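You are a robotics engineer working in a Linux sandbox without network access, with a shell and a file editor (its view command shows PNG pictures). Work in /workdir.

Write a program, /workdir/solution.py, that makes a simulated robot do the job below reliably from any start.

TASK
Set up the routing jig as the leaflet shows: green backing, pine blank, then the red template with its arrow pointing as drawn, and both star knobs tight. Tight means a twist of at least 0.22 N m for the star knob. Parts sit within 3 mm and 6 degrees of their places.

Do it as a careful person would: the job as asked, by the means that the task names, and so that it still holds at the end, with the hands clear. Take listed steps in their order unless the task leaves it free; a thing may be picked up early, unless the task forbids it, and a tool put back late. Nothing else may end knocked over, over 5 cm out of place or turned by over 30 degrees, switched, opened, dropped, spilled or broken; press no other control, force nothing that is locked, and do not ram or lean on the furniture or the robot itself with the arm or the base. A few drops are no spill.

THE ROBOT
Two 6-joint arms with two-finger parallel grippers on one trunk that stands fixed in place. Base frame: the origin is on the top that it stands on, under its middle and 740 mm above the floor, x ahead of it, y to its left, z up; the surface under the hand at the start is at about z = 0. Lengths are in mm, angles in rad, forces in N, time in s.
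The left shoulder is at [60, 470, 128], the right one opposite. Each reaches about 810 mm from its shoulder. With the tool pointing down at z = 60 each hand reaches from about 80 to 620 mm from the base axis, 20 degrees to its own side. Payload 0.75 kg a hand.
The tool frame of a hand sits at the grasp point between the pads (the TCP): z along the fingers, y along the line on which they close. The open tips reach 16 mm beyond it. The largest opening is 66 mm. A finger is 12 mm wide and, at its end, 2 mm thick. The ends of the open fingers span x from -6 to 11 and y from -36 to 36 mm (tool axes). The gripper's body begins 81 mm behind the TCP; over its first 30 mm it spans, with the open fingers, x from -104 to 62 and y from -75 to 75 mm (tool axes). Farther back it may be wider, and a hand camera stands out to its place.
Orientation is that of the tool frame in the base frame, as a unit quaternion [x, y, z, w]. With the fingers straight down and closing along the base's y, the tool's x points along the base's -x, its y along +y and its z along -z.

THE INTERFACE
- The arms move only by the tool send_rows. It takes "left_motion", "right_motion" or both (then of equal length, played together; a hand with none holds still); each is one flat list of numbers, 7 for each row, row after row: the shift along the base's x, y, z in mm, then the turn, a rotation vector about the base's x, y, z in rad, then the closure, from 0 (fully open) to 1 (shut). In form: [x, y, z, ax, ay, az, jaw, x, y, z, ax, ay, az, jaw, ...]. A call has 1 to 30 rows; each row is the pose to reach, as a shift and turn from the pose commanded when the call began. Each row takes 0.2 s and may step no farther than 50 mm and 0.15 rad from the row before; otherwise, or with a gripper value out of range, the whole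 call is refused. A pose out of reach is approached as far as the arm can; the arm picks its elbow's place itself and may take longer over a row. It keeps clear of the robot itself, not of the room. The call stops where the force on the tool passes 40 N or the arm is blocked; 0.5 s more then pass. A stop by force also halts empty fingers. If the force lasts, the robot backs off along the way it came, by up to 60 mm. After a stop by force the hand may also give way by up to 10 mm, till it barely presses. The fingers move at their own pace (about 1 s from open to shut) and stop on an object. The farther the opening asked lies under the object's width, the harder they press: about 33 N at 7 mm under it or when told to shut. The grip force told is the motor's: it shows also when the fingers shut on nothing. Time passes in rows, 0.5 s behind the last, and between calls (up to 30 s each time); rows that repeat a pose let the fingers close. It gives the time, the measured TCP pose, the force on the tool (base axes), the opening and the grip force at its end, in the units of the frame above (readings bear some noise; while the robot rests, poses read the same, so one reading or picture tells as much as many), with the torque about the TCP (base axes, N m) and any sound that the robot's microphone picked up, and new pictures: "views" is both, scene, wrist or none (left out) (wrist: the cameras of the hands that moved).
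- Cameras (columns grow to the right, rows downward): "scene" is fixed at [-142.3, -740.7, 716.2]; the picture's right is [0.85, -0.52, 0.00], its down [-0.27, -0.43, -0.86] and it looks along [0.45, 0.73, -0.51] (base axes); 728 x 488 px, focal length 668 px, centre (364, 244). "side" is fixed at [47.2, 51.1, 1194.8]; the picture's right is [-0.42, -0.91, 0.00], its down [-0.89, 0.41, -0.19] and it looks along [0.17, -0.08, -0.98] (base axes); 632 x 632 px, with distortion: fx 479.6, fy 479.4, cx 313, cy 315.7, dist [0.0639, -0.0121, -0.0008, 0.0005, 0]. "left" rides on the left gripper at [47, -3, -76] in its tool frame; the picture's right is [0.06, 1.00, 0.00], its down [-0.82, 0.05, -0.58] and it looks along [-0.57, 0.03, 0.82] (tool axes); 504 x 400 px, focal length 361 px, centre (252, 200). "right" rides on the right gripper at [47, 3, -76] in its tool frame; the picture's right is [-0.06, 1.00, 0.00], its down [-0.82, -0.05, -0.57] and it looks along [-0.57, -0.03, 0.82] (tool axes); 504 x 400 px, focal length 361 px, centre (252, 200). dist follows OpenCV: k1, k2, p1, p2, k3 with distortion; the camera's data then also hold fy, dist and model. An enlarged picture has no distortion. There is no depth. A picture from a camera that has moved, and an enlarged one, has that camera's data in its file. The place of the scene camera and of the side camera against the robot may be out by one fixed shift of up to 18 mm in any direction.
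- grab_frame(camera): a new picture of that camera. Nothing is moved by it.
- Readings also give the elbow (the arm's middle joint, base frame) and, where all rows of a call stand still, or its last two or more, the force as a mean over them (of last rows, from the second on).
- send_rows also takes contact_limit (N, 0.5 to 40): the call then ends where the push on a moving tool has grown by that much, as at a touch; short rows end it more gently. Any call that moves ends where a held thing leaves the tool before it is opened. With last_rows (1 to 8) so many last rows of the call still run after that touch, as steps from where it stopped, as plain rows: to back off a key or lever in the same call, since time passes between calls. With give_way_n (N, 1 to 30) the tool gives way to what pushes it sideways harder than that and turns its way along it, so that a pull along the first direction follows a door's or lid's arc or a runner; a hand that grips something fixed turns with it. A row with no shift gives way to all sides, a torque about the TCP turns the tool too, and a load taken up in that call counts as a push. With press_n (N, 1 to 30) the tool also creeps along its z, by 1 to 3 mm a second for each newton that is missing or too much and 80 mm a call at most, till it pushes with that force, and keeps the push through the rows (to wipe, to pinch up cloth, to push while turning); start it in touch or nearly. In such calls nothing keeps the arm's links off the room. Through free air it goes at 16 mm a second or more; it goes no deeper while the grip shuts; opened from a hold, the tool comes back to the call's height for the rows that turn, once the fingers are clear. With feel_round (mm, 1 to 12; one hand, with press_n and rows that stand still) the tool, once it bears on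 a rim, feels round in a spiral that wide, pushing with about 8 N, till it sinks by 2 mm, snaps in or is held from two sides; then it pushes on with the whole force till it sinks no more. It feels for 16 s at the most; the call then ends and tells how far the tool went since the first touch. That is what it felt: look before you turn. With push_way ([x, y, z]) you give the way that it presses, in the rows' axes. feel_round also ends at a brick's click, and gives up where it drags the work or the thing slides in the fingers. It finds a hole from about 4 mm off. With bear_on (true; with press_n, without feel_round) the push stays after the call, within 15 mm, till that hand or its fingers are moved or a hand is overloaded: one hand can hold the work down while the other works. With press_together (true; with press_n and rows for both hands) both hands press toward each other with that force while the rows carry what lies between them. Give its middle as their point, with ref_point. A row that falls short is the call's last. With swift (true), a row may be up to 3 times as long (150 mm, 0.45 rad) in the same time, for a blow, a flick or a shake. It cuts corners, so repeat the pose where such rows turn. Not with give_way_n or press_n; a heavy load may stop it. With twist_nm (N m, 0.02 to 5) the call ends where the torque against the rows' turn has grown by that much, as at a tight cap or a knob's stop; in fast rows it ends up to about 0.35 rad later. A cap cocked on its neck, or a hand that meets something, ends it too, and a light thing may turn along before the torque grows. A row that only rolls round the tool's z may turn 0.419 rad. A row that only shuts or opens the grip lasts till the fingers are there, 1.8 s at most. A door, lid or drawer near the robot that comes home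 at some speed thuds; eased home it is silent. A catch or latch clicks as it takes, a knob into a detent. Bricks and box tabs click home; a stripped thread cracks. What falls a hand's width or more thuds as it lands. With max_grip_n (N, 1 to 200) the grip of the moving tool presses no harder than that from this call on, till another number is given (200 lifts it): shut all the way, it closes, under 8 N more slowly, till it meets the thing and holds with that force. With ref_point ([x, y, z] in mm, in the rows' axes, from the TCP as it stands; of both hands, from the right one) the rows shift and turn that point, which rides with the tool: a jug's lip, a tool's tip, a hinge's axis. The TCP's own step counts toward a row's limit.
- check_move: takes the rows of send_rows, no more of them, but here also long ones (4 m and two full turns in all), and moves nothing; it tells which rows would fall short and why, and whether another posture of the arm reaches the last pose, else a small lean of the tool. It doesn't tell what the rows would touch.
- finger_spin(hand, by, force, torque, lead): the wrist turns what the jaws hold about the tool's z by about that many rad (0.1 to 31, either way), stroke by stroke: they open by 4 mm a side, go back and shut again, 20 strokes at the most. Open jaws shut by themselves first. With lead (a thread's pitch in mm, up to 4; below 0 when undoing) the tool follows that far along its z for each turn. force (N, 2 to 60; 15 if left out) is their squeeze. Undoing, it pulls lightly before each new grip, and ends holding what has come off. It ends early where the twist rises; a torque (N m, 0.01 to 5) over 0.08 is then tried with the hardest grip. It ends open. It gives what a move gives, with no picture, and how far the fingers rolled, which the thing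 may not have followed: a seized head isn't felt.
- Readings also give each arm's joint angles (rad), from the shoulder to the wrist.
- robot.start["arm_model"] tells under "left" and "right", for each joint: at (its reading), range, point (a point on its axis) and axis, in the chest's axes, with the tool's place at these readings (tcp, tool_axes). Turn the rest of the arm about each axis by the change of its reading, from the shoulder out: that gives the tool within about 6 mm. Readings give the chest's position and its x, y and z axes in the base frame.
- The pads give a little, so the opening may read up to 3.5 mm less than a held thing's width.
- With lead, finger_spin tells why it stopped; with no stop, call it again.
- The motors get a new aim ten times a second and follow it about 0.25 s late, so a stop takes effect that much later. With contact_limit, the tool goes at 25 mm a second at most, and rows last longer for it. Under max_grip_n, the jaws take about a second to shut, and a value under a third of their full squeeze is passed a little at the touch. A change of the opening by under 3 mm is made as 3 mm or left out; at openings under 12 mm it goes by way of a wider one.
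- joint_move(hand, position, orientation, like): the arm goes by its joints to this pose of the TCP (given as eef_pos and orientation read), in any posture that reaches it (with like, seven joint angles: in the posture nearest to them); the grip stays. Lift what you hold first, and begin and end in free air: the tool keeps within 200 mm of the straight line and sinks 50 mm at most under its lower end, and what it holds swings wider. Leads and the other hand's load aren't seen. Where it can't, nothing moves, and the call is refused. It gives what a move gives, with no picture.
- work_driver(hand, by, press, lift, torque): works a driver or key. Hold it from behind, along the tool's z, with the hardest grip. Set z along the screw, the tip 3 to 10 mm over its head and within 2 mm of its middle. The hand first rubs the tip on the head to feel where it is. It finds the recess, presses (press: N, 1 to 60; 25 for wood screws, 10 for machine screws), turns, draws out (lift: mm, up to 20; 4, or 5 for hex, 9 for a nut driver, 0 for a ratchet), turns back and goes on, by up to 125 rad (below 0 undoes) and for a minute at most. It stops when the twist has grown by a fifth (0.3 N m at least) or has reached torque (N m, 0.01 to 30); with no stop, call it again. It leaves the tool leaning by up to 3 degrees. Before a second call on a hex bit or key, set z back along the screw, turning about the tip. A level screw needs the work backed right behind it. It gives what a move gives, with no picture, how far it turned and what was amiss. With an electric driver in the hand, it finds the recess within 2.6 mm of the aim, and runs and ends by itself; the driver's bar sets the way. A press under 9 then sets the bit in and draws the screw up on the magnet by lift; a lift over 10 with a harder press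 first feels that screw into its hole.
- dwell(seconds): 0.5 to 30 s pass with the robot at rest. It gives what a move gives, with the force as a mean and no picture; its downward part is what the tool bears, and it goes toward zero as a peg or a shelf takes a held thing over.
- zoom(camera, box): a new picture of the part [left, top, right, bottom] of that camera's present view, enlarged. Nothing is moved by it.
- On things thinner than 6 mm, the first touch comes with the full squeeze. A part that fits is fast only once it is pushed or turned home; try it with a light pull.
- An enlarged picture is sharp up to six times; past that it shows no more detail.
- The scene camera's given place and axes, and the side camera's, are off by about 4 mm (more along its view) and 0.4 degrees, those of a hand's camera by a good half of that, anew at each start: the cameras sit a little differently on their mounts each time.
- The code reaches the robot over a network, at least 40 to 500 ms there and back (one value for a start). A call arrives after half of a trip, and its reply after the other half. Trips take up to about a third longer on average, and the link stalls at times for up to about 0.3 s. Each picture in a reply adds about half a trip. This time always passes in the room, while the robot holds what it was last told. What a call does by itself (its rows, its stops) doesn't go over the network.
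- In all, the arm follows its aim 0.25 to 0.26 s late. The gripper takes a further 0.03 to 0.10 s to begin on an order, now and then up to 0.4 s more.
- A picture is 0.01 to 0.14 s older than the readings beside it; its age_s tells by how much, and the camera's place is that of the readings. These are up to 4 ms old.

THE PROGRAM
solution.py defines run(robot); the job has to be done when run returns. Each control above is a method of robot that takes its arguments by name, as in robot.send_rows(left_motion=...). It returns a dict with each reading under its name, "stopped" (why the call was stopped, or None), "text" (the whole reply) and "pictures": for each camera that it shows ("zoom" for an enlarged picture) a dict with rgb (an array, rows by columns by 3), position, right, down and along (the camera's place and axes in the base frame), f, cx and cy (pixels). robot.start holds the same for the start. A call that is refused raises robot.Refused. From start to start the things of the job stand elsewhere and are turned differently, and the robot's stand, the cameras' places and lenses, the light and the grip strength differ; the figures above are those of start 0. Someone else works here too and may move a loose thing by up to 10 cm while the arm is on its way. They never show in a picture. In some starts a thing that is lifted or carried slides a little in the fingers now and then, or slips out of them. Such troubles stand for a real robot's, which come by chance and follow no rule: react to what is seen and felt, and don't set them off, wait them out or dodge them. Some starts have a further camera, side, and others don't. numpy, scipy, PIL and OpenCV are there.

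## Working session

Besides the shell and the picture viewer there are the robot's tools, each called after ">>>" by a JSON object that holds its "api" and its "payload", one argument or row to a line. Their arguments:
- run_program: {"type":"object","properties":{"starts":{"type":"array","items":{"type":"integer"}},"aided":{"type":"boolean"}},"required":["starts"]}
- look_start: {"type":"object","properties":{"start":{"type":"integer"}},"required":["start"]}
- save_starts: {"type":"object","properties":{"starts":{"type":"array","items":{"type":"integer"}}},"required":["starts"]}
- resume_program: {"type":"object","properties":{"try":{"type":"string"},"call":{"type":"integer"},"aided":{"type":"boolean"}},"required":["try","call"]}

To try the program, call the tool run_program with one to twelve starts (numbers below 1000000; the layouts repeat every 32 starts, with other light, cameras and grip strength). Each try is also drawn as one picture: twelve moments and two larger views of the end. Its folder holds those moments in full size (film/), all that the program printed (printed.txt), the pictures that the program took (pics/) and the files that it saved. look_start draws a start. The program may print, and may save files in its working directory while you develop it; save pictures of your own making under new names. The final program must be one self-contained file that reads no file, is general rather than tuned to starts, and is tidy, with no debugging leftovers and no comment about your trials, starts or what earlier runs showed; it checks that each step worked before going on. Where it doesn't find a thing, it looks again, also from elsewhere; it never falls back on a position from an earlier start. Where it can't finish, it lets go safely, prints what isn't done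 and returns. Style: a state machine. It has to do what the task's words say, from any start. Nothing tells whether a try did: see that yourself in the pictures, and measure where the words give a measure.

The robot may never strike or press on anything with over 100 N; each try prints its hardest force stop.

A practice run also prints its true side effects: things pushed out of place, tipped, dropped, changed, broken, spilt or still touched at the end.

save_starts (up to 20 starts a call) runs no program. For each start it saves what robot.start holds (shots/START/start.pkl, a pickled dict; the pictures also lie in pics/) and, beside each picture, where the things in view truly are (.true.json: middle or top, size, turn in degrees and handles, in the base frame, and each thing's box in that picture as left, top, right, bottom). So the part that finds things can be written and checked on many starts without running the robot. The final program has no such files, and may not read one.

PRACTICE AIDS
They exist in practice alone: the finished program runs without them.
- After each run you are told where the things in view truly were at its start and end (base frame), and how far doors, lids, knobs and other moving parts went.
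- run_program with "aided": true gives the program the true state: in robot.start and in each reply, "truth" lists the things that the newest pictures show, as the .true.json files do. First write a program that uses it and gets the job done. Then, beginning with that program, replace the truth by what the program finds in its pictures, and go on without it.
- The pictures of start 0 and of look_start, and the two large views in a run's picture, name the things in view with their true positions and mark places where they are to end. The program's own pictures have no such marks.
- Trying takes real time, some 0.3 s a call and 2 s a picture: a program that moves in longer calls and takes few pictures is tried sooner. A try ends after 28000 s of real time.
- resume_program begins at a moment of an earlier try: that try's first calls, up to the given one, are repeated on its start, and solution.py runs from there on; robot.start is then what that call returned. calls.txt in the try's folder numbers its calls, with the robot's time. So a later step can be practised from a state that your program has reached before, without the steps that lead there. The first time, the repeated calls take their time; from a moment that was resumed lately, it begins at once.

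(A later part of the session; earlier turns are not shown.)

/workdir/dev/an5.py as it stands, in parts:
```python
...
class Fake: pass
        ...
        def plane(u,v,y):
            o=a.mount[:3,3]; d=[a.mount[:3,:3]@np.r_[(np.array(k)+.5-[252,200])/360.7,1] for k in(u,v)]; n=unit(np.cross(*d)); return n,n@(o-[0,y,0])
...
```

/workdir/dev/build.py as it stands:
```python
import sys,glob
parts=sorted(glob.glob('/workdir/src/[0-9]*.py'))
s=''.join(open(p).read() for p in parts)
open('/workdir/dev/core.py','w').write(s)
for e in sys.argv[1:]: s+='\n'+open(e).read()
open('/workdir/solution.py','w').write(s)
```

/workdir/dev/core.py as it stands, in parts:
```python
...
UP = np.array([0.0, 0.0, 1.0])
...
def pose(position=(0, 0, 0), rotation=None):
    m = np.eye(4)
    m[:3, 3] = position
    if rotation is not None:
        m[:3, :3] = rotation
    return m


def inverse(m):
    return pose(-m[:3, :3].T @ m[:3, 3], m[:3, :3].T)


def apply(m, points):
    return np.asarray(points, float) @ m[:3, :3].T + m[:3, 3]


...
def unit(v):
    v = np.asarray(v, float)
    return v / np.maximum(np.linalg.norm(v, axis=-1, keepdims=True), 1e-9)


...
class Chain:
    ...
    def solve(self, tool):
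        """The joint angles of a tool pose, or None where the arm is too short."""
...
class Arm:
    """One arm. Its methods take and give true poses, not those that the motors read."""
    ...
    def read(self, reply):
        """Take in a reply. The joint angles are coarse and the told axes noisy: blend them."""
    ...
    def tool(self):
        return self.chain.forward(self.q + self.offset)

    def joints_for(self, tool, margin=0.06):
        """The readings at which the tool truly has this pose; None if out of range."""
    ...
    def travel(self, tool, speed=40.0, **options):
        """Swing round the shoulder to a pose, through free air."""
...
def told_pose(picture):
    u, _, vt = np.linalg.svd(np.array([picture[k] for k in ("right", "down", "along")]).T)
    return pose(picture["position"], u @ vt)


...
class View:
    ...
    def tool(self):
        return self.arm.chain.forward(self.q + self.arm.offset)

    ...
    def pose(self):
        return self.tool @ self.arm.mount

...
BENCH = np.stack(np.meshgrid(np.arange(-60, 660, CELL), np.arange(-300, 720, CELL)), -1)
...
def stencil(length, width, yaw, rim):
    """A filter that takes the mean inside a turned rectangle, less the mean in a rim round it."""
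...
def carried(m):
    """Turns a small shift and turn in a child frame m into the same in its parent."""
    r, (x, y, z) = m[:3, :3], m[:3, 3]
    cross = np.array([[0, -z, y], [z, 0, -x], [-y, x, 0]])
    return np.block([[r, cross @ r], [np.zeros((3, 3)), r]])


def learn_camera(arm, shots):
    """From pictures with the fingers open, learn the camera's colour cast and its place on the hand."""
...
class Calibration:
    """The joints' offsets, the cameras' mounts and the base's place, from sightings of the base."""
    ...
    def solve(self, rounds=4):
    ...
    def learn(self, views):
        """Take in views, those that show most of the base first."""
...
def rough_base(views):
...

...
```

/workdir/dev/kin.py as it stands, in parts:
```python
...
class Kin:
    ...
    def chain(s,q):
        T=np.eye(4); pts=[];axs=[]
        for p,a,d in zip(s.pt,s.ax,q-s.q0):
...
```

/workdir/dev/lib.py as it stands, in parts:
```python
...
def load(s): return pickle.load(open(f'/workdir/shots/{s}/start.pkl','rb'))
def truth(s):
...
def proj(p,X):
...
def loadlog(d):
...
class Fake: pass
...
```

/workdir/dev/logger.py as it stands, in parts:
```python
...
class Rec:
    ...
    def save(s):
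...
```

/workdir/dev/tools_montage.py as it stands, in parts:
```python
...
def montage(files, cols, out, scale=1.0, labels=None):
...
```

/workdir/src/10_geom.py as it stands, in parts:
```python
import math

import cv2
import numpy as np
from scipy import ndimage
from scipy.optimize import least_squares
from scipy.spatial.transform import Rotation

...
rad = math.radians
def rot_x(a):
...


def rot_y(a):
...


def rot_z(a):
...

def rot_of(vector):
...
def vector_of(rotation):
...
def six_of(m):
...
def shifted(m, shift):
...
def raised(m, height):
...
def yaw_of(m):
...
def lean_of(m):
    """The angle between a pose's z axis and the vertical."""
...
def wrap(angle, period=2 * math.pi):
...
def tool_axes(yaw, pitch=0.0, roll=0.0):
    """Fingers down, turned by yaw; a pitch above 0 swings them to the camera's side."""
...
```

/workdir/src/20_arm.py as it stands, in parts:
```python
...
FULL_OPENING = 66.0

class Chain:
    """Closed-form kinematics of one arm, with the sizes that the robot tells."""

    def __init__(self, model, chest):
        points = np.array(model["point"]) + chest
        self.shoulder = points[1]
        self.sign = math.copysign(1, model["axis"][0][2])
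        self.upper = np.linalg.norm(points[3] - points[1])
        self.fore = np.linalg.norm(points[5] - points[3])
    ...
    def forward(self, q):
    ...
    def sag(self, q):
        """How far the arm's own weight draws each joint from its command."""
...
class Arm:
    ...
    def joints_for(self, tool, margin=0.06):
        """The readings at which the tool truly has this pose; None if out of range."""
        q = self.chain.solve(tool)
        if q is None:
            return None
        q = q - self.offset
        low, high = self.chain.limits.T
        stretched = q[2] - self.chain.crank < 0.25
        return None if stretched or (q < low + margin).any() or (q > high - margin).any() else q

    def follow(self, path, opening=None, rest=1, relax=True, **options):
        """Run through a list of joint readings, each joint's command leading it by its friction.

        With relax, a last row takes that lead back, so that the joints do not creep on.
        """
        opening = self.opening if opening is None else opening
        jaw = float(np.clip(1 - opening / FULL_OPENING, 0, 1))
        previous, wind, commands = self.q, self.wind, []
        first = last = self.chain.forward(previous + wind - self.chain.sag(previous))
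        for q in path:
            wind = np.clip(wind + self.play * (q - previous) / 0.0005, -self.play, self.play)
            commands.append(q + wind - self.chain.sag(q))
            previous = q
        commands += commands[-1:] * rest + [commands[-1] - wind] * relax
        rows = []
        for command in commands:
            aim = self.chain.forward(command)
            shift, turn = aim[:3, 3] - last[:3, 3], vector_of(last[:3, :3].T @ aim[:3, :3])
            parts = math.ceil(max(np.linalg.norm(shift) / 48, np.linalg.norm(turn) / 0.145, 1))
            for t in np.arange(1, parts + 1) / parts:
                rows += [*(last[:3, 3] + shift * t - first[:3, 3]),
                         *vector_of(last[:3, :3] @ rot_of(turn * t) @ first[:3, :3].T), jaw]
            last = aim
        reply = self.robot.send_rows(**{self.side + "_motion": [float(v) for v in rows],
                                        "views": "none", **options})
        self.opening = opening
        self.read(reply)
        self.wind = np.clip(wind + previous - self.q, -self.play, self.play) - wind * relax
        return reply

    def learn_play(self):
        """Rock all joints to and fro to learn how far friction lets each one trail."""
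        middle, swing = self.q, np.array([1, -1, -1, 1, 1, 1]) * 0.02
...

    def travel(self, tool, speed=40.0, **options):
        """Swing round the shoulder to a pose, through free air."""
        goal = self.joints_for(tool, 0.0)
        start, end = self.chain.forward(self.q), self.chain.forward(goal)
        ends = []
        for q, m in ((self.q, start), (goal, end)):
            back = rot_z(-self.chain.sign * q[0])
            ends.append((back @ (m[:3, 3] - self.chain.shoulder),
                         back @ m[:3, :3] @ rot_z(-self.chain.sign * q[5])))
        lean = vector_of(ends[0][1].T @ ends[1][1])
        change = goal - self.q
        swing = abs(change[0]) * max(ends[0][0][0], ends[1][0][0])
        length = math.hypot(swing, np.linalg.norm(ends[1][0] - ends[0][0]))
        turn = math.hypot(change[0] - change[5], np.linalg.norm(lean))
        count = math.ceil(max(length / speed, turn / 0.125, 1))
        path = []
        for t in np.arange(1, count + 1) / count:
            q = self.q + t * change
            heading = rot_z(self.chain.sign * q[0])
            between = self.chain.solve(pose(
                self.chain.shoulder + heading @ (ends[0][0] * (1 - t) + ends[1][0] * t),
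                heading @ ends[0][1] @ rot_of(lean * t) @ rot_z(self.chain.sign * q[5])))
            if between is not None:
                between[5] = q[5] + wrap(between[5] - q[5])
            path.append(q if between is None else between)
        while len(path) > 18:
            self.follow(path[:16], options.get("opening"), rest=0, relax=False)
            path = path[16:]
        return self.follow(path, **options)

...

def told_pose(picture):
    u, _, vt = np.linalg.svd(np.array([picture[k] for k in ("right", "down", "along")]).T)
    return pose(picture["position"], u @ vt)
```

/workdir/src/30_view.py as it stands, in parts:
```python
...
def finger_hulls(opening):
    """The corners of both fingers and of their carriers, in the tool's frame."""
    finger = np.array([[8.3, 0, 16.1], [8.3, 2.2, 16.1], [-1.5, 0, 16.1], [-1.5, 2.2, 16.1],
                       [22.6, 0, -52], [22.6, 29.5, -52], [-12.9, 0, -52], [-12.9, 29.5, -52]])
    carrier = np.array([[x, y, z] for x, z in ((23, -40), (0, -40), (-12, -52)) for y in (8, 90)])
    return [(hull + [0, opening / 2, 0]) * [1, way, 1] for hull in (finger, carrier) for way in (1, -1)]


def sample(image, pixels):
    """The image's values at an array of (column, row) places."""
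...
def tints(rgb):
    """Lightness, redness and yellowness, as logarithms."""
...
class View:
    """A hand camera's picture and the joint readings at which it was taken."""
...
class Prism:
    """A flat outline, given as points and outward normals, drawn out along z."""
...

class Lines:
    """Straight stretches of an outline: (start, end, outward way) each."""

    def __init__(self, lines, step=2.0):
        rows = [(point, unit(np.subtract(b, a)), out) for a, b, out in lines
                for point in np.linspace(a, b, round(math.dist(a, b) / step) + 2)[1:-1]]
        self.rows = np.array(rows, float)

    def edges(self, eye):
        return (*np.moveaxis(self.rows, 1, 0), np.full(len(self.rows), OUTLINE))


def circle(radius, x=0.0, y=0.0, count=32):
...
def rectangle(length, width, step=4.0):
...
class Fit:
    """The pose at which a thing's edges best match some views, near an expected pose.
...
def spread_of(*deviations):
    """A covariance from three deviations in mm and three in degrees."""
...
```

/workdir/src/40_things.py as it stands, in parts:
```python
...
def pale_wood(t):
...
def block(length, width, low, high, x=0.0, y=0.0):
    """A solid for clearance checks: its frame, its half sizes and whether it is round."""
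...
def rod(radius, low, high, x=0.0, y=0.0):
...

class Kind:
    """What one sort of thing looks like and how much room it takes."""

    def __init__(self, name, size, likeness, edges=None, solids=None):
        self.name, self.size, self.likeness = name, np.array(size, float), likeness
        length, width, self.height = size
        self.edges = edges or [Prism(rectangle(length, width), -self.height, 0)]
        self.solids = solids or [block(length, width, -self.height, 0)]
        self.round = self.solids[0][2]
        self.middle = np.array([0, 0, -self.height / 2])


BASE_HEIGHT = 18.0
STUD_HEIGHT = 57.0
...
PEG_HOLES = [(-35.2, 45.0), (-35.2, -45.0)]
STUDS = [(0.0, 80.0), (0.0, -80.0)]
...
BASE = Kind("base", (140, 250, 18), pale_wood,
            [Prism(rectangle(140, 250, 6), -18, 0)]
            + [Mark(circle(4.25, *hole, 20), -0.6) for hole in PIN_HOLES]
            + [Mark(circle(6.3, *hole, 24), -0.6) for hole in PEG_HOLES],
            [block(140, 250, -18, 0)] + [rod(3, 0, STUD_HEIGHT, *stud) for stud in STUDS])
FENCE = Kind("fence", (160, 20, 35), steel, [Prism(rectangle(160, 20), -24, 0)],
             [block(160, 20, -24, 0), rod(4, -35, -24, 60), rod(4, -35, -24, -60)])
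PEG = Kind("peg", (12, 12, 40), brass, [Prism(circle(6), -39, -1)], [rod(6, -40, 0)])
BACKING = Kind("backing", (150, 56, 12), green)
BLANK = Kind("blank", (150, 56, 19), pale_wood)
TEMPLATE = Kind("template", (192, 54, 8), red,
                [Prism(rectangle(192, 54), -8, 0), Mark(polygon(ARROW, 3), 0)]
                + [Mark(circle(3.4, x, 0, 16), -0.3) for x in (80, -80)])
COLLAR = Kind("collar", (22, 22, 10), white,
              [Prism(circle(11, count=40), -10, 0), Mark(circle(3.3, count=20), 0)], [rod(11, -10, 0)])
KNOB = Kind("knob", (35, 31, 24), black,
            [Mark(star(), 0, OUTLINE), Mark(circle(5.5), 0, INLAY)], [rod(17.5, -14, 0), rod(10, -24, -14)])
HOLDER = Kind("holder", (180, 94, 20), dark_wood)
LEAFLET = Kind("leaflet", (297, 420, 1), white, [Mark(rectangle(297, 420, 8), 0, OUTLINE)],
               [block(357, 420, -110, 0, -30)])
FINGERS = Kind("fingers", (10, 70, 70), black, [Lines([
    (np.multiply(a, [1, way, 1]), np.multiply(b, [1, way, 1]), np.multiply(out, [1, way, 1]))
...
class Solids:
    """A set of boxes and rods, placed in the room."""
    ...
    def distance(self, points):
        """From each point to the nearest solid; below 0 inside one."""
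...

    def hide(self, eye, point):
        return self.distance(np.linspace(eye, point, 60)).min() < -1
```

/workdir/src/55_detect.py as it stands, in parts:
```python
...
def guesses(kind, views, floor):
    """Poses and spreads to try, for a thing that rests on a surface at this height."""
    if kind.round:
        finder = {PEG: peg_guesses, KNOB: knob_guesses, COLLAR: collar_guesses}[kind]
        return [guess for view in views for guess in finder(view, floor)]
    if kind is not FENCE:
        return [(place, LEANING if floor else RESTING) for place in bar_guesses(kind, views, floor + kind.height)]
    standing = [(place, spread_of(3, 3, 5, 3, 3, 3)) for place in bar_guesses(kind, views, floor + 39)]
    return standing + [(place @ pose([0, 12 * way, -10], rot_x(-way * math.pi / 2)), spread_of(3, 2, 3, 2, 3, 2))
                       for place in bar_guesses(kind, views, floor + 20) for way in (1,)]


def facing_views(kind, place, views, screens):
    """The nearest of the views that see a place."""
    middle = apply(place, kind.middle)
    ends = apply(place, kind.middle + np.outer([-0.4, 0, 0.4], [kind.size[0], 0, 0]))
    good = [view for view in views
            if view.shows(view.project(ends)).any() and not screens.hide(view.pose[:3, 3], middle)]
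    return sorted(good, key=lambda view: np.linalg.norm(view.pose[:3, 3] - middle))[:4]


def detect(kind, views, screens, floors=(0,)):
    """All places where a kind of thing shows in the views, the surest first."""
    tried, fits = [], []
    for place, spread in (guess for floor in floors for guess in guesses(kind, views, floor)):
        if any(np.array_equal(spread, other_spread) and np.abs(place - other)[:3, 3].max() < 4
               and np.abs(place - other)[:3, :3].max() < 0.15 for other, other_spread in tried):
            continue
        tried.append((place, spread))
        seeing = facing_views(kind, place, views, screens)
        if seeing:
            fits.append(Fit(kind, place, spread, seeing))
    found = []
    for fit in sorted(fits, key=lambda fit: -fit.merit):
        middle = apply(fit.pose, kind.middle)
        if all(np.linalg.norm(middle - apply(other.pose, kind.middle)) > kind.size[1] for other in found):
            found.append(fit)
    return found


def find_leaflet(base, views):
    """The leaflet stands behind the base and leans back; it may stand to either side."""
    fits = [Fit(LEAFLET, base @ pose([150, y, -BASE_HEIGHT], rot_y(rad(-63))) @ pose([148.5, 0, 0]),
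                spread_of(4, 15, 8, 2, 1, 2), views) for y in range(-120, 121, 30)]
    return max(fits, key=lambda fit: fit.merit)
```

View /workdir/tmp/a.png

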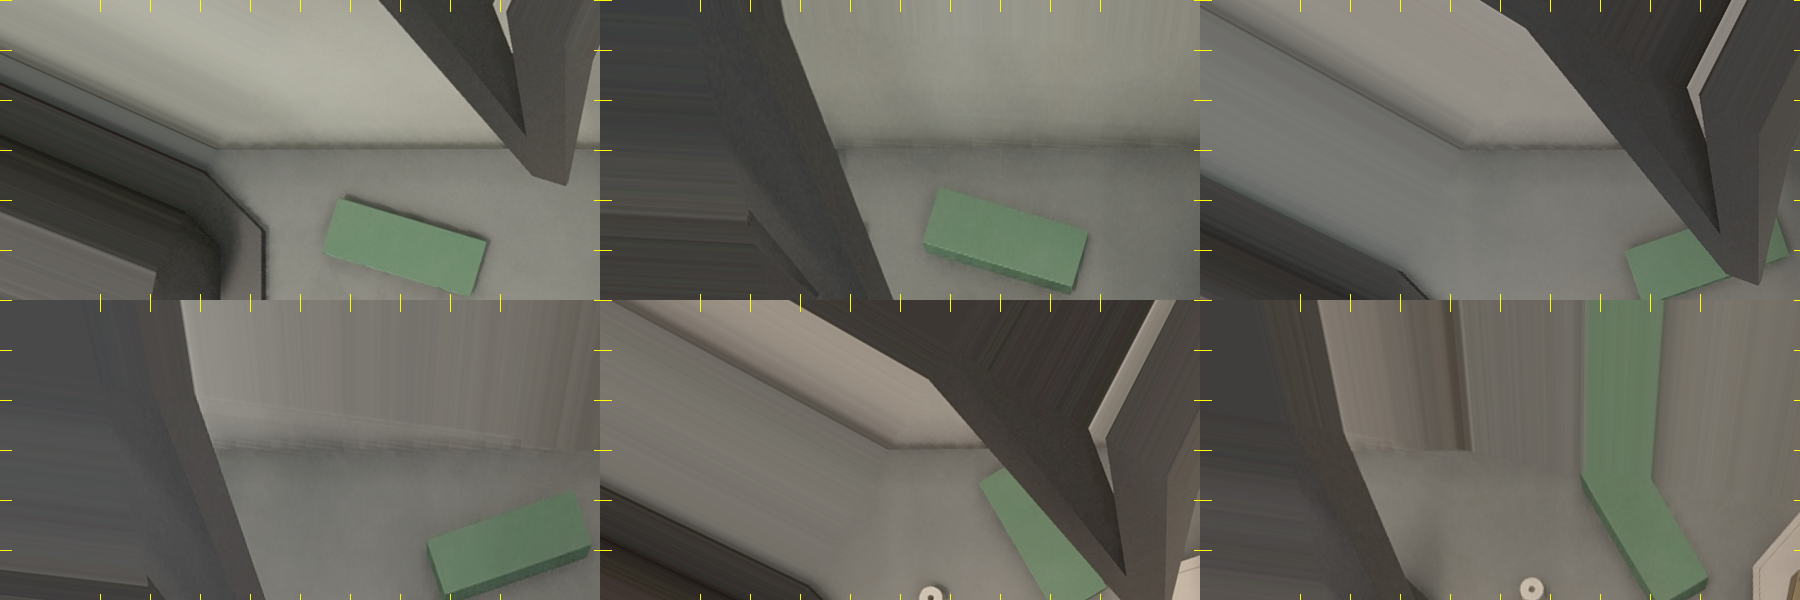

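View /workdir/tmp/b.png

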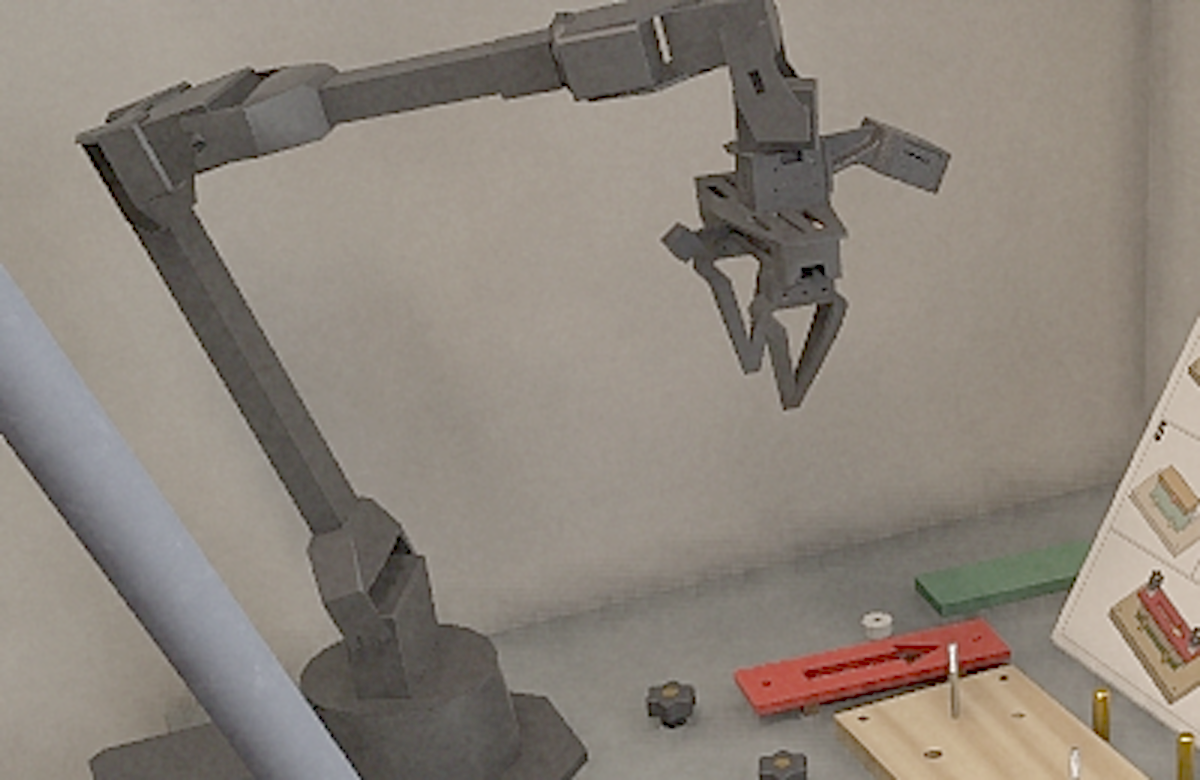

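```bash
cd /workdir; cat > dev/exp5.py <<'EOF'
def run(robot):
    R=Rec(robot); a=Arm(R,'right')
    try:
        T=a.tool; d=T[:3,3]-a.chain.shoulder; r=np.hypot(*d[:2]); k=min(1,400/r)
        a.travel(pose(a.chain.shoulder+[d[0]*k,d[1]*k,300-128],T[:3,:3]))
        p=robot.start['pictures']['scene']; S=told_pose(p)
        c=np.array([230,-200,300.])
        z=unit(c-S[:3,3]); x=unit(np.cross(z,UP)); y=np.cross(z,x)   # y points down-ish
        if y[2]>0: y=-y
        for ax,w in ((x,66),(z,66),(z,20)):
            Rm=np.c_[-ax,np.cross(y,-ax),y]; T=pose(c+y*60,Rm); print(a.chain.solve(T))
            a.travel(T,opening=w); u=apply(inverse(S),c); u=np.array([p['cx'],p['cy']])+p['f']*u[:2]/u[2]
            R.tag='hand'; R.zoom(camera='scene',box=[int(u[0]-125),int(u[1]-110),int(u[0]+125),int(u[1]+90)])
    finally: R.save()
EOF
python3 dev/build.py dev/logger.py dev/exp5.py
```

```text
(no output)
```

>>> {"api": "run_program", "payload": {
  "starts": [3]
}}

```text
start 3: the program crashed; ended at 2 s after 1 calls; force stops 0; side effects: none; picture: runs/009_start3/film.png
truly, at the start (base frame, mm): aluminum fence middle [281.0, 83.0, 27.0], turned 10.0 degrees; fiberboard backing middle [348.0, 605.0, 6.0], turned 120.0 degrees; pine blank middle [157.0, -11.0, 10.0], turned -174.0 degrees; arrow template middle [263.0, 466.0, 16.0], turned 2.0 degrees; stop peg middle [421.0, 478.0, 20.0], turned 146.0 degrees; spacer collar middle [239.0, 545.0, 5.0], turned -130.0 degrees; stop peg middle [370.0, 393.0, 20.0], turned -162.0 degrees; spacer collar middle [22.0, 293.0, 5.0], turned 85.0 degrees; star knob middle [134.0, 289.0, 12.0], turned -67.0 degrees; star knob middle [390.0, 296.0, 12.0], turned 0.0 degrees; thumb nut middle [324.0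, -351.0, 149.0], turned -90.0 degrees; lantern leaflet middle [542.0, -455.0, 133.0], turned -90.0 degrees; lantern roof middle [278.0, -305.0, 165.0], turned -90.0 degrees; scrap tray middle [308.0, -540.0, 13.0], turned -90.0 degrees; lantern frame middle [278.0, -305.0, 76.0], turned -90.0 degrees; amber pane middle [232.0, -305.0, 78.0], turned -90.0 degrees
truly, at the end (base frame, mm): aluminum fence middle [281.0, 83.0, 27.0], turned 10.0 degrees; fiberboard backing middle [348.0, 605.0, 6.0], turned 120.0 degrees; pine blank middle [157.0, -11.0, 10.0], turned -174.0 degrees; arrow template middle [263.0, 466.0, 16.0], turned 2.0 degrees; stop peg middle [421.0, 478.0, 20.0], turned 146.0 degrees; spacer collar middle [239.0, 545.0, 5.0], turned -130.0 degrees; stop peg middle [370.0, 393.0, 20.0], turned -162.0 degrees; spacer collar middle [22.0, 293.0, 5.0], turned 85.0 degrees; star knob middle [134.0, 289.0, 12.0], turned -67.0 degrees; star knob middle [390.0, 296.0, 12.0], turned 0.0 degrees; thumb nut middle [324.0, -351.0, 149.0], turned -90.0 degrees; lantern roof middle [278.0, -305.0, 165.0], turned -90.0 degrees; lantern leaflet middle [542.0, -455.0, 133.0], turned -90.0 degrees; thumb nut middle [232.0, -259.0, 149.0], turned -90.0 degrees; template rest middle [263.0, 466.0, 6.0], turned 2.0 degrees; routing jig leaflet middle [550.0, 360.0, 133.0], turned -90.0 degrees
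[0.87943682 0.1719468  1.45817606 0.38708135 2.24578537 2.11411734]
Traceback (most recent call last):
  File "solution.py", line 945, in run
    a.travel(T,opening=w); u=apply(inverse(S),c); u=np.array([p['cx'],p['cy']])+p['f']*u[:2]/u[2]
    ~~~~~~~~^^^^^^^^^^^^^
  File "solution.py", line 246, in travel
    start, end = self.chain.forward(self.q), self.chain.forward(goal)
                                             ~~~~~~~~~~~~~~~~~~^^^^^^
  File "solution.py", line 130, in forward
    return self.links(q)[2]
           ~~~~~~~~~~^^^
  File "solution.py", line 122, in links
    turn = rot_z(s * q[0])
                     ~^^^
TypeError: 'NoneType' object is not subscriptable
```

```bash
cd /workdir; sed -i 's/c=np.array(\[230,-200,300.\])/c=np.array([190,-170,225.])/' dev/exp5.py; python3 dev/build.py dev/logger.py dev/exp5.py; cd dev; python3 -c "
from lib import *; from core import *
r=Fake(); r.start=load(1); a=Arm(r,'right'); p=r.start['pictures']['scene']; S=told_pose(p); c=np.array([190,-170,225.])
z=unit(c-S[:3,3]); x=unit(np.cross(z,UP)); y=np.cross(z,x); y=-y if y[2]>0 else y
for ax in (x,z): T=pose(c+y*60,np.c_[-ax,np.cross(y,-ax),y]); print(a.joints_for(T),T[:3,3],a.tool[:3,3])
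"
```

```text
[1.05 0.21 1.63 0.28 1.98 1.98] [ 158.67 -194.63  180.14] [285.79 -21.95 238.58]
[1.05 0.21 1.63 0.28 1.98 0.41] [ 158.67 -194.63  180.14] [285.79 -21.95 238.58]
```

>>> {"api": "run_program", "payload": {
  "starts": [1]
}}

```text
start 1: the program ran to its end; ended at 11 s after 7 calls; force stops 0; side effects: none; picture: runs/010_start1/film.png
truly, at the start (base frame, mm): aluminum fence middle [350.0, -28.0, 27.0], turned -1.0 degrees; fiberboard backing middle [363.0, 498.0, 6.0], turned -10.0 degrees; pine blank middle [196.0, -168.0, 10.0], turned 8.0 degrees; arrow template middle [362.0, 377.0, 16.0], turned -2.0 degrees; stop peg middle [177.0, 7.0, 20.0], turned 171.0 degrees; spacer collar middle [196.0, 214.0, 5.0], turned 50.0 degrees; stop peg middle [119.0, 8.0, 20.0], turned -50.0 degrees; spacer collar middle [452.0, 268.0, 5.0], turned 39.0 degrees; star knob middle [166.0, 304.0, 12.0], turned 9.0 degrees; star knob middle [109.0, 222.0, 12.0], turned -168.0 degrees; peg holder middle [350.0, -5.0, 10.0], turned -91.0 degrees; cracked pane middle [358.0, -233.0, 67.0], turned 0.0 degrees; pane stand middle [358.0, -230.0, 15.0], turned 0.0 degrees; template rest middle [362.0, 377.0, 6.0], turned -2.0 degrees; thumb nut middle [282.0, -359.0, 149.0], turned -90.0 degrees; amber pane middle [328.0, -359.0, 78.0], turned -180.0 degrees
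truly, at the end (base frame, mm): aluminum fence middle [350.0, -28.0, 27.0], turned -1.0 degrees; fiberboard backing middle [363.0, 498.0, 6.0], turned -10.0 degrees; pine blank middle [196.0, -168.0, 10.0], turned 8.0 degrees; arrow template middle [362.0, 377.0, 16.0], turned -2.0 degrees; stop peg middle [177.0, 7.0, 20.0], turned 171.0 degrees; spacer collar middle [196.0, 214.0, 5.0], turned 50.0 degrees; stop peg middle [119.0, 8.0, 20.0], turned -50.0 degrees; spacer collar middle [452.0, 268.0, 5.0], turned 39.0 degrees; star knob middle [166.0, 304.0, 12.0], turned 9.0 degrees; star knob middle [109.0, 222.0, 12.0], turned -168.0 degrees; thumb nut middle [282.0, -359.0, 149.0], turned -90.0 degrees; cracked pane middle [358.0, -233.0, 67.0], turned 0.0 degrees; amber pane middle [328.0, -359.0, 78.0], turned -180.0 degrees; pane stand middle [358.0, -230.0, 15.0], turned 0.0 degrees; amber pane middle [282.0, -405.0, 78.0], turned -90.0 degrees; lantern roof middle [328.0, -405.0, 165.0], turned -90.0 degrees
[1.05412505 0.21294692 1.62502293 0.27702714 1.97748083 1.97928303]
[1.05412505 0.21294692 1.62502293 0.27702714 1.97748083 0.40848671]
[1.05412505 0.21294692 1.62502293 0.27702714 1.97748083 0.40848671]
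```

```bash
cd /workdir/dev; cat > an14.py <<'EOF'
from lib import *; from core import *
L=loadlog('010_start1'); r=Fake(); r.start=L['start']; a=Arm(r,'right'); ims=[]
for l in L['log']:
    if l['name']!='zoom': a.read(l['r']); continue
    p=l['r']['pictures']['zoom']; k=len(ims); u,z=np.meshgrid(np.arange(-125,125,.5),np.arange(-230,30,.5))
    P=np.dstack([u,0*u,z]) if k==0 else np.dstack([0*u,u,z])
    uv=proj(p,apply(a.tool,P)).astype(np.float32); im=cv2.remap(p['rgb'][...,::-1].copy(),uv[...,0],uv[...,1],cv2.INTER_CUBIC); im=(255*(im/255.)**.5).astype(np.uint8)
    for g in range(-120,121,20): im[::4,int((g+125)*2)]=(0,255,255) if g else (0,0,255)
    for g in range(-220,21,20): im[int((g+230)*2),::4]=(0,255,255) if g else (0,0,255)
    ims.append(im)
montage(ims,3,'../tmp/a.png',1.2)
EOF
python3 an14.py
```

```text
(no output)
```

View /workdir/tmp/a.png

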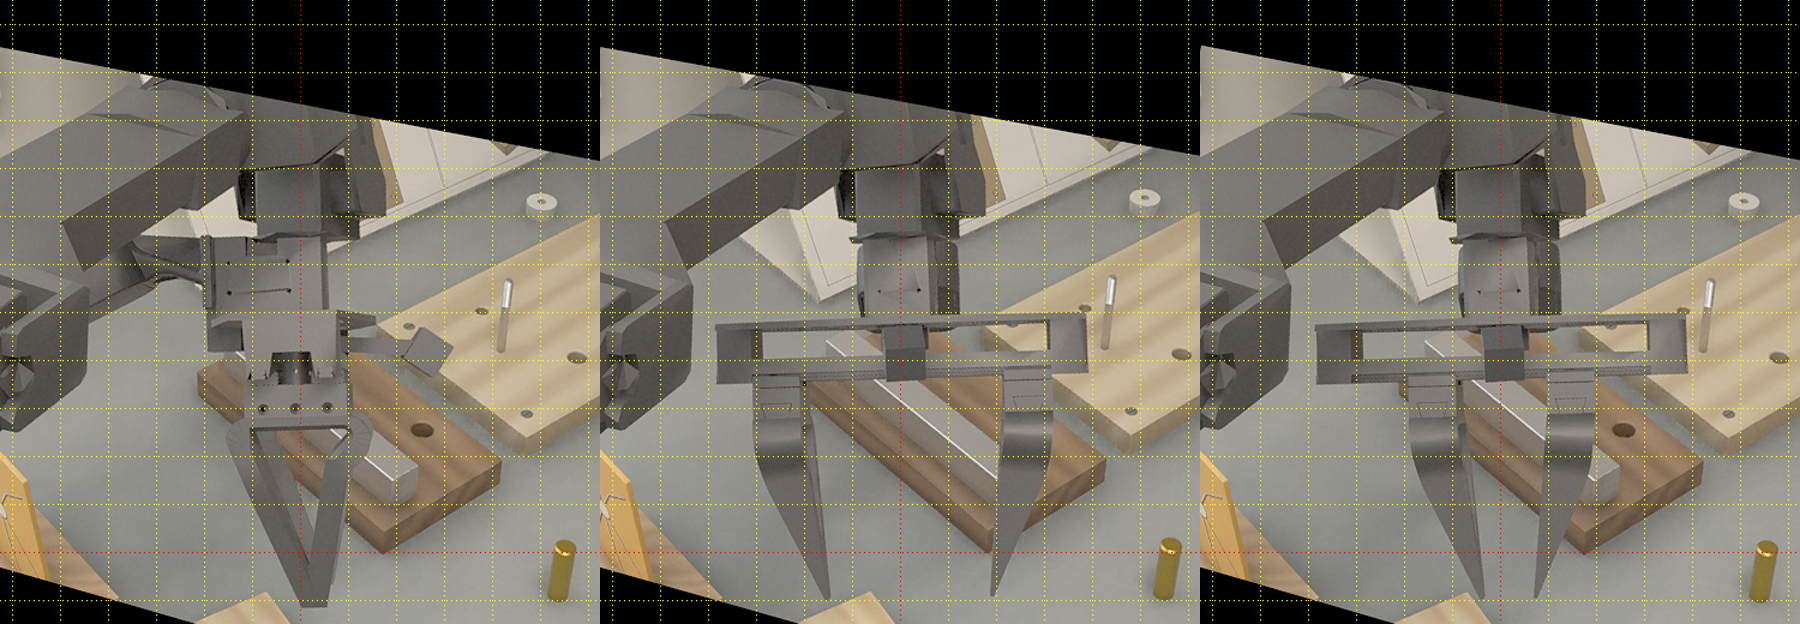

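```bash
cd /workdir; python3 - <<'EOF'
p='/workdir/src/20_arm.py'; s=open(p).read()
a=s.index("    def travel(self"); b=s.index("def told_pose")
s=s[:a]+'''    def swing(self, start, goal, step=40.0):
        """The joint readings along a way that swings round the shoulder."""
        chain, ends = self.chain, []
        for q in (start, goal):
            m, back = chain.forward(q), rot_z(-chain.sign * q[0])
            ends.append((back @ (m[:3, 3] - chain.shoulder), back @ m[:3, :3] @ rot_z(-chain.sign * q[5])))
        lean, change = vector_of(ends[0][1].T @ ends[1][1]), goal - start
        length = math.hypot(change[0] * max(ends[0][0][0], ends[1][0][0]), np.linalg.norm(ends[1][0] - ends[0][0]))
        turn = math.hypot(change[0] - change[5], np.linalg.norm(lean))
        count = math.ceil(max(length, turn * 320, 1) / step)
        path = []
        for t in np.arange(1, count + 1) / count:
            q = start + t * change
            heading = rot_z(chain.sign * q[0])
            between = chain.solve(pose(chain.shoulder + heading @ (ends[0][0] * (1 - t) + ends[1][0] * t),
                                       heading @ ends[0][1] @ rot_of(lean * t) @ rot_z(chain.sign * q[5])))
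            if between is not None:
                between[5] = q[5] + wrap(between[5] - q[5])
            path.append(q if between is None else between)
        return path

    def travel(self, stops, opening=None):
        """Go through free air by way of some joint readings."""
        path, start = [], self.q
        for goal in stops:
            path += self.swing(start, goal) + [goal]
            start = goal
        while len(path) > 18:
            self.follow(path[:15], opening, rest=0, relax=False)
            path = path[15:]
        return self.follow(path, opening, rest=0)

    def line(self, tool, speed=15.0, **options):
        """Move straight to a pose, by at most speed mm a row."""
        start = self.tool
        shift, turn = tool[:3, 3] - start[:3, 3], vector_of(start[:3, :3].T @ tool[:3, :3])
        count = min(24, math.ceil(max(np.linalg.norm(shift) / speed, np.linalg.norm(turn) / 0.08, 1)))
        path = [self.chain.solve(pose(start[:3, 3] + shift * t, start[:3, :3] @ rot_of(turn * t)))
                for t in np.arange(1, count + 1) / count]
        return self.follow([q - self.offset for q in path if q is not None] or [self.q], **options)

    def miss(self, tool, points):
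        """How far points that ride with the tool lie sideways from their places at this pose."""
        return np.linalg.norm((apply(self.tool, points) - apply(tool, points))[:, :2], axis=1).max()

    def grip(self, opening):
        return self.follow([self.q], opening, rest=2, relax=False, lead=False)

    def picture(self):
        return self.robot.grab_frame(camera=self.side)["pictures"][self.side]


'''+s[b:]
s=s.replace("def follow(self, path, opening=None, rest=1, relax=True, **options):","def follow(self, path, opening=None, rest=1, relax=True, **options):")
s=s.replace("rest=2, relax=False, lead=False)","rest=2, relax=False)")
s=s.replace('''        self.wind = np.clip(wind + previous - self.q, -self.play, self.play) - wind * relax
        return reply''','''        self.wind = np.clip(wind + previous - self.q, -self.play, self.play) - wind * relax
        if reply["stopped"]:
            self.wind = self.chain.sag(self.q)
            raise Stopped(reply["stopped"])
        return reply''')
s=s.replace('''class Chain:''','''class Stopped(Exception):
    """A move ended early: the arm met something, or its load left the fingers."""


class Chain:''')
s=s.replace('''        stretched = q[2] - self.chain.crank < 0.25
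        return None if stretched or (q < low + margin).any() or (q > high - margin).any() else q''','''        awkward = q[2] - self.chain.crank < 0.25 or q[4] < 0.25 or abs(q[3]) > 1.7
        return None if awkward or (q < low + margin).any() or (q > high - margin).any() else q''')
open(p,'w').write(s)

p='/workdir/src/30_view.py'; s=open(p).read()
s=s.replace('''class Lines:''','''class Pin(Prism):
    """A rod under a thing, which shows only from the side."""

    def edges(self, eye):
        side_on = abs(eye[1]) > 2 * (eye[2] - self.high)
        return tuple(part[:len(part) * int(side_on)] for part in super().edges(eye))


class Lines:''')
open(p,'w').write(s)

p='/workdir/src/40_things.py'; s=open(p).read()
s=s.replace('''steel, [Prism(rectangle(160, 20), -24, 0)],
''','''steel,
             [Prism(rectangle(160, 20), -24, 0)] + [Pin(circle(4, x, 0, 12), -34.5, -25) for x in (60, -60)],
''')
s=s.replace('''        self.middle = np.array([0, 0, -self.height / 2])
''','''        self.middle = np.array([0, 0, -self.height / 2])
        self.hulls = [apply(frame, skin(half, is_round)) for frame, half, is_round in self.solids]
        self.points = np.vstack(self.hulls)
''')
s=s.replace('''class Kind:''','''def skin(half, is_round, step=14.0):
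    """Points along the rims of a solid, at several heights."""
    rim = circle(half[0], count=12)[0] if is_round else rectangle(2 * half[0], 2 * half[1], step)[0]
    return np.vstack([rim + UP * z for z in np.linspace(-half[2], half[2], 2 + int(half[2] / 15))])


class Kind:''')
s=s.replace('''[block(357, 420, -110, 0, -30)])''','''[block(357, 420, -110, 0, -30)])
REST = Kind("template rest", (124, 50, 12), dark_wood)''')
open(p,'w').write(s)

p='/workdir/src/55_detect.py'; s=open(p).read()
s=s.replace("for way in (1,)]","for way in (1, -1)]")
s=s.replace("[150, y, -BASE_HEIGHT], rot_y(rad(-63))","[155, y, -13.5], rot_y(rad(-60.7))").replace("spread_of(4, 15, 8, 2, 1, 2)","spread_of(4, 15, 8, 2, 0.5, 1.5)")
a=s.index("def detect("); b=s.index("def find_leaflet")
s=s[:a]+'''def detect(kind, views, solids, floors):
    """The places where a kind of thing shows in the views, the surest first."""
    tried, fits = [], []
    for place, spread in (guess for floor in floors for guess in guesses(kind, views, floor)):
        if any(np.array_equal(spread, other_spread) and np.abs(place - other)[:3, 3].max() < 4
               and np.abs(place - other)[:3, :3].max() < 0.15 for other, other_spread in tried):
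            continue
        tried.append((place, spread))
        seeing = facing_views(kind, place, views, solids)
        fit = Fit(kind, place, spread, seeing) if seeing else None
        if fit and fit.support > 0.55 and fit.seen > 0.4 and fit.merit > 5:
            if solids.distance(apply(fit.pose, [kind.middle]))[0] > 1:
                fits.append(fit)
    found = []
    for fit in sorted(fits, key=lambda fit: -fit.merit):
        taken = Solids([(other.pose, kind.solids) for other in found]) if found else None
        if not taken or taken.distance(apply(fit.pose, [kind.middle]))[0] > kind.size[1] / 4:
            found.append(fit)
    return found


'''+s[b:]
s=s.replace("def facing_views(kind, place, views, screens):","def facing_views(kind, place, views, solids):").replace("not screens.hide(view.pose[:3, 3], middle)]","not solids.hide(view.pose[:3, 3], middle + UP * 4)]")
open(p,'w').write(s)
EOF
cat > src/60_plan.py <<'EOF'

# ----------------------------------------------------------------------------
# The bench as far as it is known, and ways to take and carry things across it.
# ----------------------------------------------------------------------------

# What stands round the base: the walls to its left and behind it, and the next job to its right.
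SURROUNDINGS = [block(2000, 200, -100, 900, 0, 504), block(200, 2400, -100, 900, 460, 0),
                block(112, 62, -18, 13, 20, -425), block(90, 20, -18, 110, 20, -428),
                block(135, 135, -18, 176, -10, -600), block(220, 560, -18, 250, 260, -750)]
BENCH_TOP = [block(3000, 3000, -200, 0)]
POST = [rod(54, 0, 45), rod(36, 0, 120), rod(28, 0, 600, -8)]
ARM_FOOT = [rod(106, 0, 14), rod(70, 0, 80), rod(58, 0, 165)]
PAD = np.array([3.3, 0, 11])        # the middle of the pads' grip, in the tool's frame


def finger_points():
    """Points on one shut finger and its carrier, each with the room that it needs."""
    rows = []
    for back in (0, 3, 6, 10, 14, 19, 25, 32, 40, 50, 62, 76):
        depth = min(back, 62)
        for x in np.linspace(-1.5 - 0.45 * depth, 8.3 + 0.2 * depth + 0.15 * max(depth - 25, 0), 3 + back // 20):
            rows += [(x, y, 16 - back, 0.7 + 0.06 * back) for y in (0.15 * max(back - 20, 0), 2.2 + 0.43 * depth)]
    return np.array(rows)


FINGER = finger_points()
HAND = np.array([(x, y, z, 6) for z, xs in ((-72, (-24, 0, 24)), (-84, (-37, 30)), (-100, (-37, 30)))
                 for x in xs for y in np.linspace(-77, 77, 9)]
                + [(x, y, z, 6) for x, z in ((52, -73), (63, -85), (50, -94)) for y in (-10, 10)]
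                + [(x, y, z, 8) for x, z in ((-60, -90), (-82, -81), (-104, -85), (-104, -110), (-90, -130))
                   for y in (-23, 0, 23)]
                + [(0, 0, z, 48) for z in (-140, -170, -200)], float)


class Thing:
    def __init__(self, kind, place):
        self.kind, self.pose = kind, place
        self.loose = True


def level(kind, place):
    """The pose of a thing, made exact where it plainly rests flat, its top up if it has two alike."""
    if place[2, 2] < -0.1 and kind not in (FENCE, KNOB):
        place = place @ pose(2 * kind.middle, rot_x(math.pi))
    if lean_of(place) < rad(2.5 if kind is FENCE else 6 if kind.round else 3):
        middle = apply(place, kind.middle)
        if abs(middle[2] - kind.height / 2) < 2.5:
            middle[2] = kind.height / 2
        return pose(middle - kind.middle, rot_z(yaw_of(place)))
    return place


def alike(kind, place, any_spin=False):
    """The poses in which a thing looks the same as in this one."""
    if not kind.round:
        return [place] if kind is TEMPLATE else [place, place @ pose(rotation=rot_z(math.pi))]
    if lean_of(place) > rad(8) and kind is not KNOB:
        across = unit(np.cross(UP, place[:3, 2]))
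        place = pose(place[:3, 3], np.c_[np.cross(across, place[:3, 2]), across, place[:3, 2]])
        ends = [place, place @ pose(2 * kind.middle, rot_y(math.pi))]
        return [end @ pose(rotation=rot_z(spin)) for end in ends for spin in (0, math.pi)]
    count = 6 if kind is KNOB and not any_spin else 24
    return [place @ pose(rotation=rot_z(spin)) for spin in np.arange(count) * 2 * math.pi / count]


class Grasp:
    """A way to hold a thing: the tool's pose in the thing's frame. Only some suit putting it in place."""

    def __init__(self, cost, point, axes, width, installs, pad=PAD):
        self.cost, self.width, self.installs = cost, width, installs
        self.tool = pose(np.array(point) - axes @ pad, axes)
        self.opening = min(FULL_OPENING, width + 13)


def grasps_of(kind):
    """All ways to hold a kind of thing, the best first."""
    grasps = []
    if kind is KNOB:
        grasps += [Grasp(0, (0, 0, -9), tool_axes(0), 31, True, PAD * [0, 1, 1])]
        grasps += [Grasp(1 + abs(pitch) / 30, (0, 0, -7), tool_axes(0, rad(pitch)), 31, False)
                   for pitch in (15, -15, 30, -30)]
    elif kind.round:
        depths = (12, 7) if kind is PEG else (3.5, 2.2)
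        grasps += [Grasp(abs(pitch) / 20 + deep / 2 + back / 4, (0, 0, -depths[deep]), tool_axes(0, rad(pitch)),
                         kind.size[0], abs(pitch) <= 30, PAD + UP * back)
                   for pitch in (0, 10, -10, 20, -20, 30, -30, 40, -40, 50, -50)
                   for deep in (0, 1) for back in ((0, 3.5) if abs(pitch) > 30 or pitch == 0 else (0,))]
    else:
        depth = {FENCE: 13, BACKING: 2.8, BLANK: 4.5, TEMPLATE: 2.2}[kind]
        for yaw, along, pitch in itertools.product((0, math.pi), (0, 18, -18, 36, -36, 54, -54),
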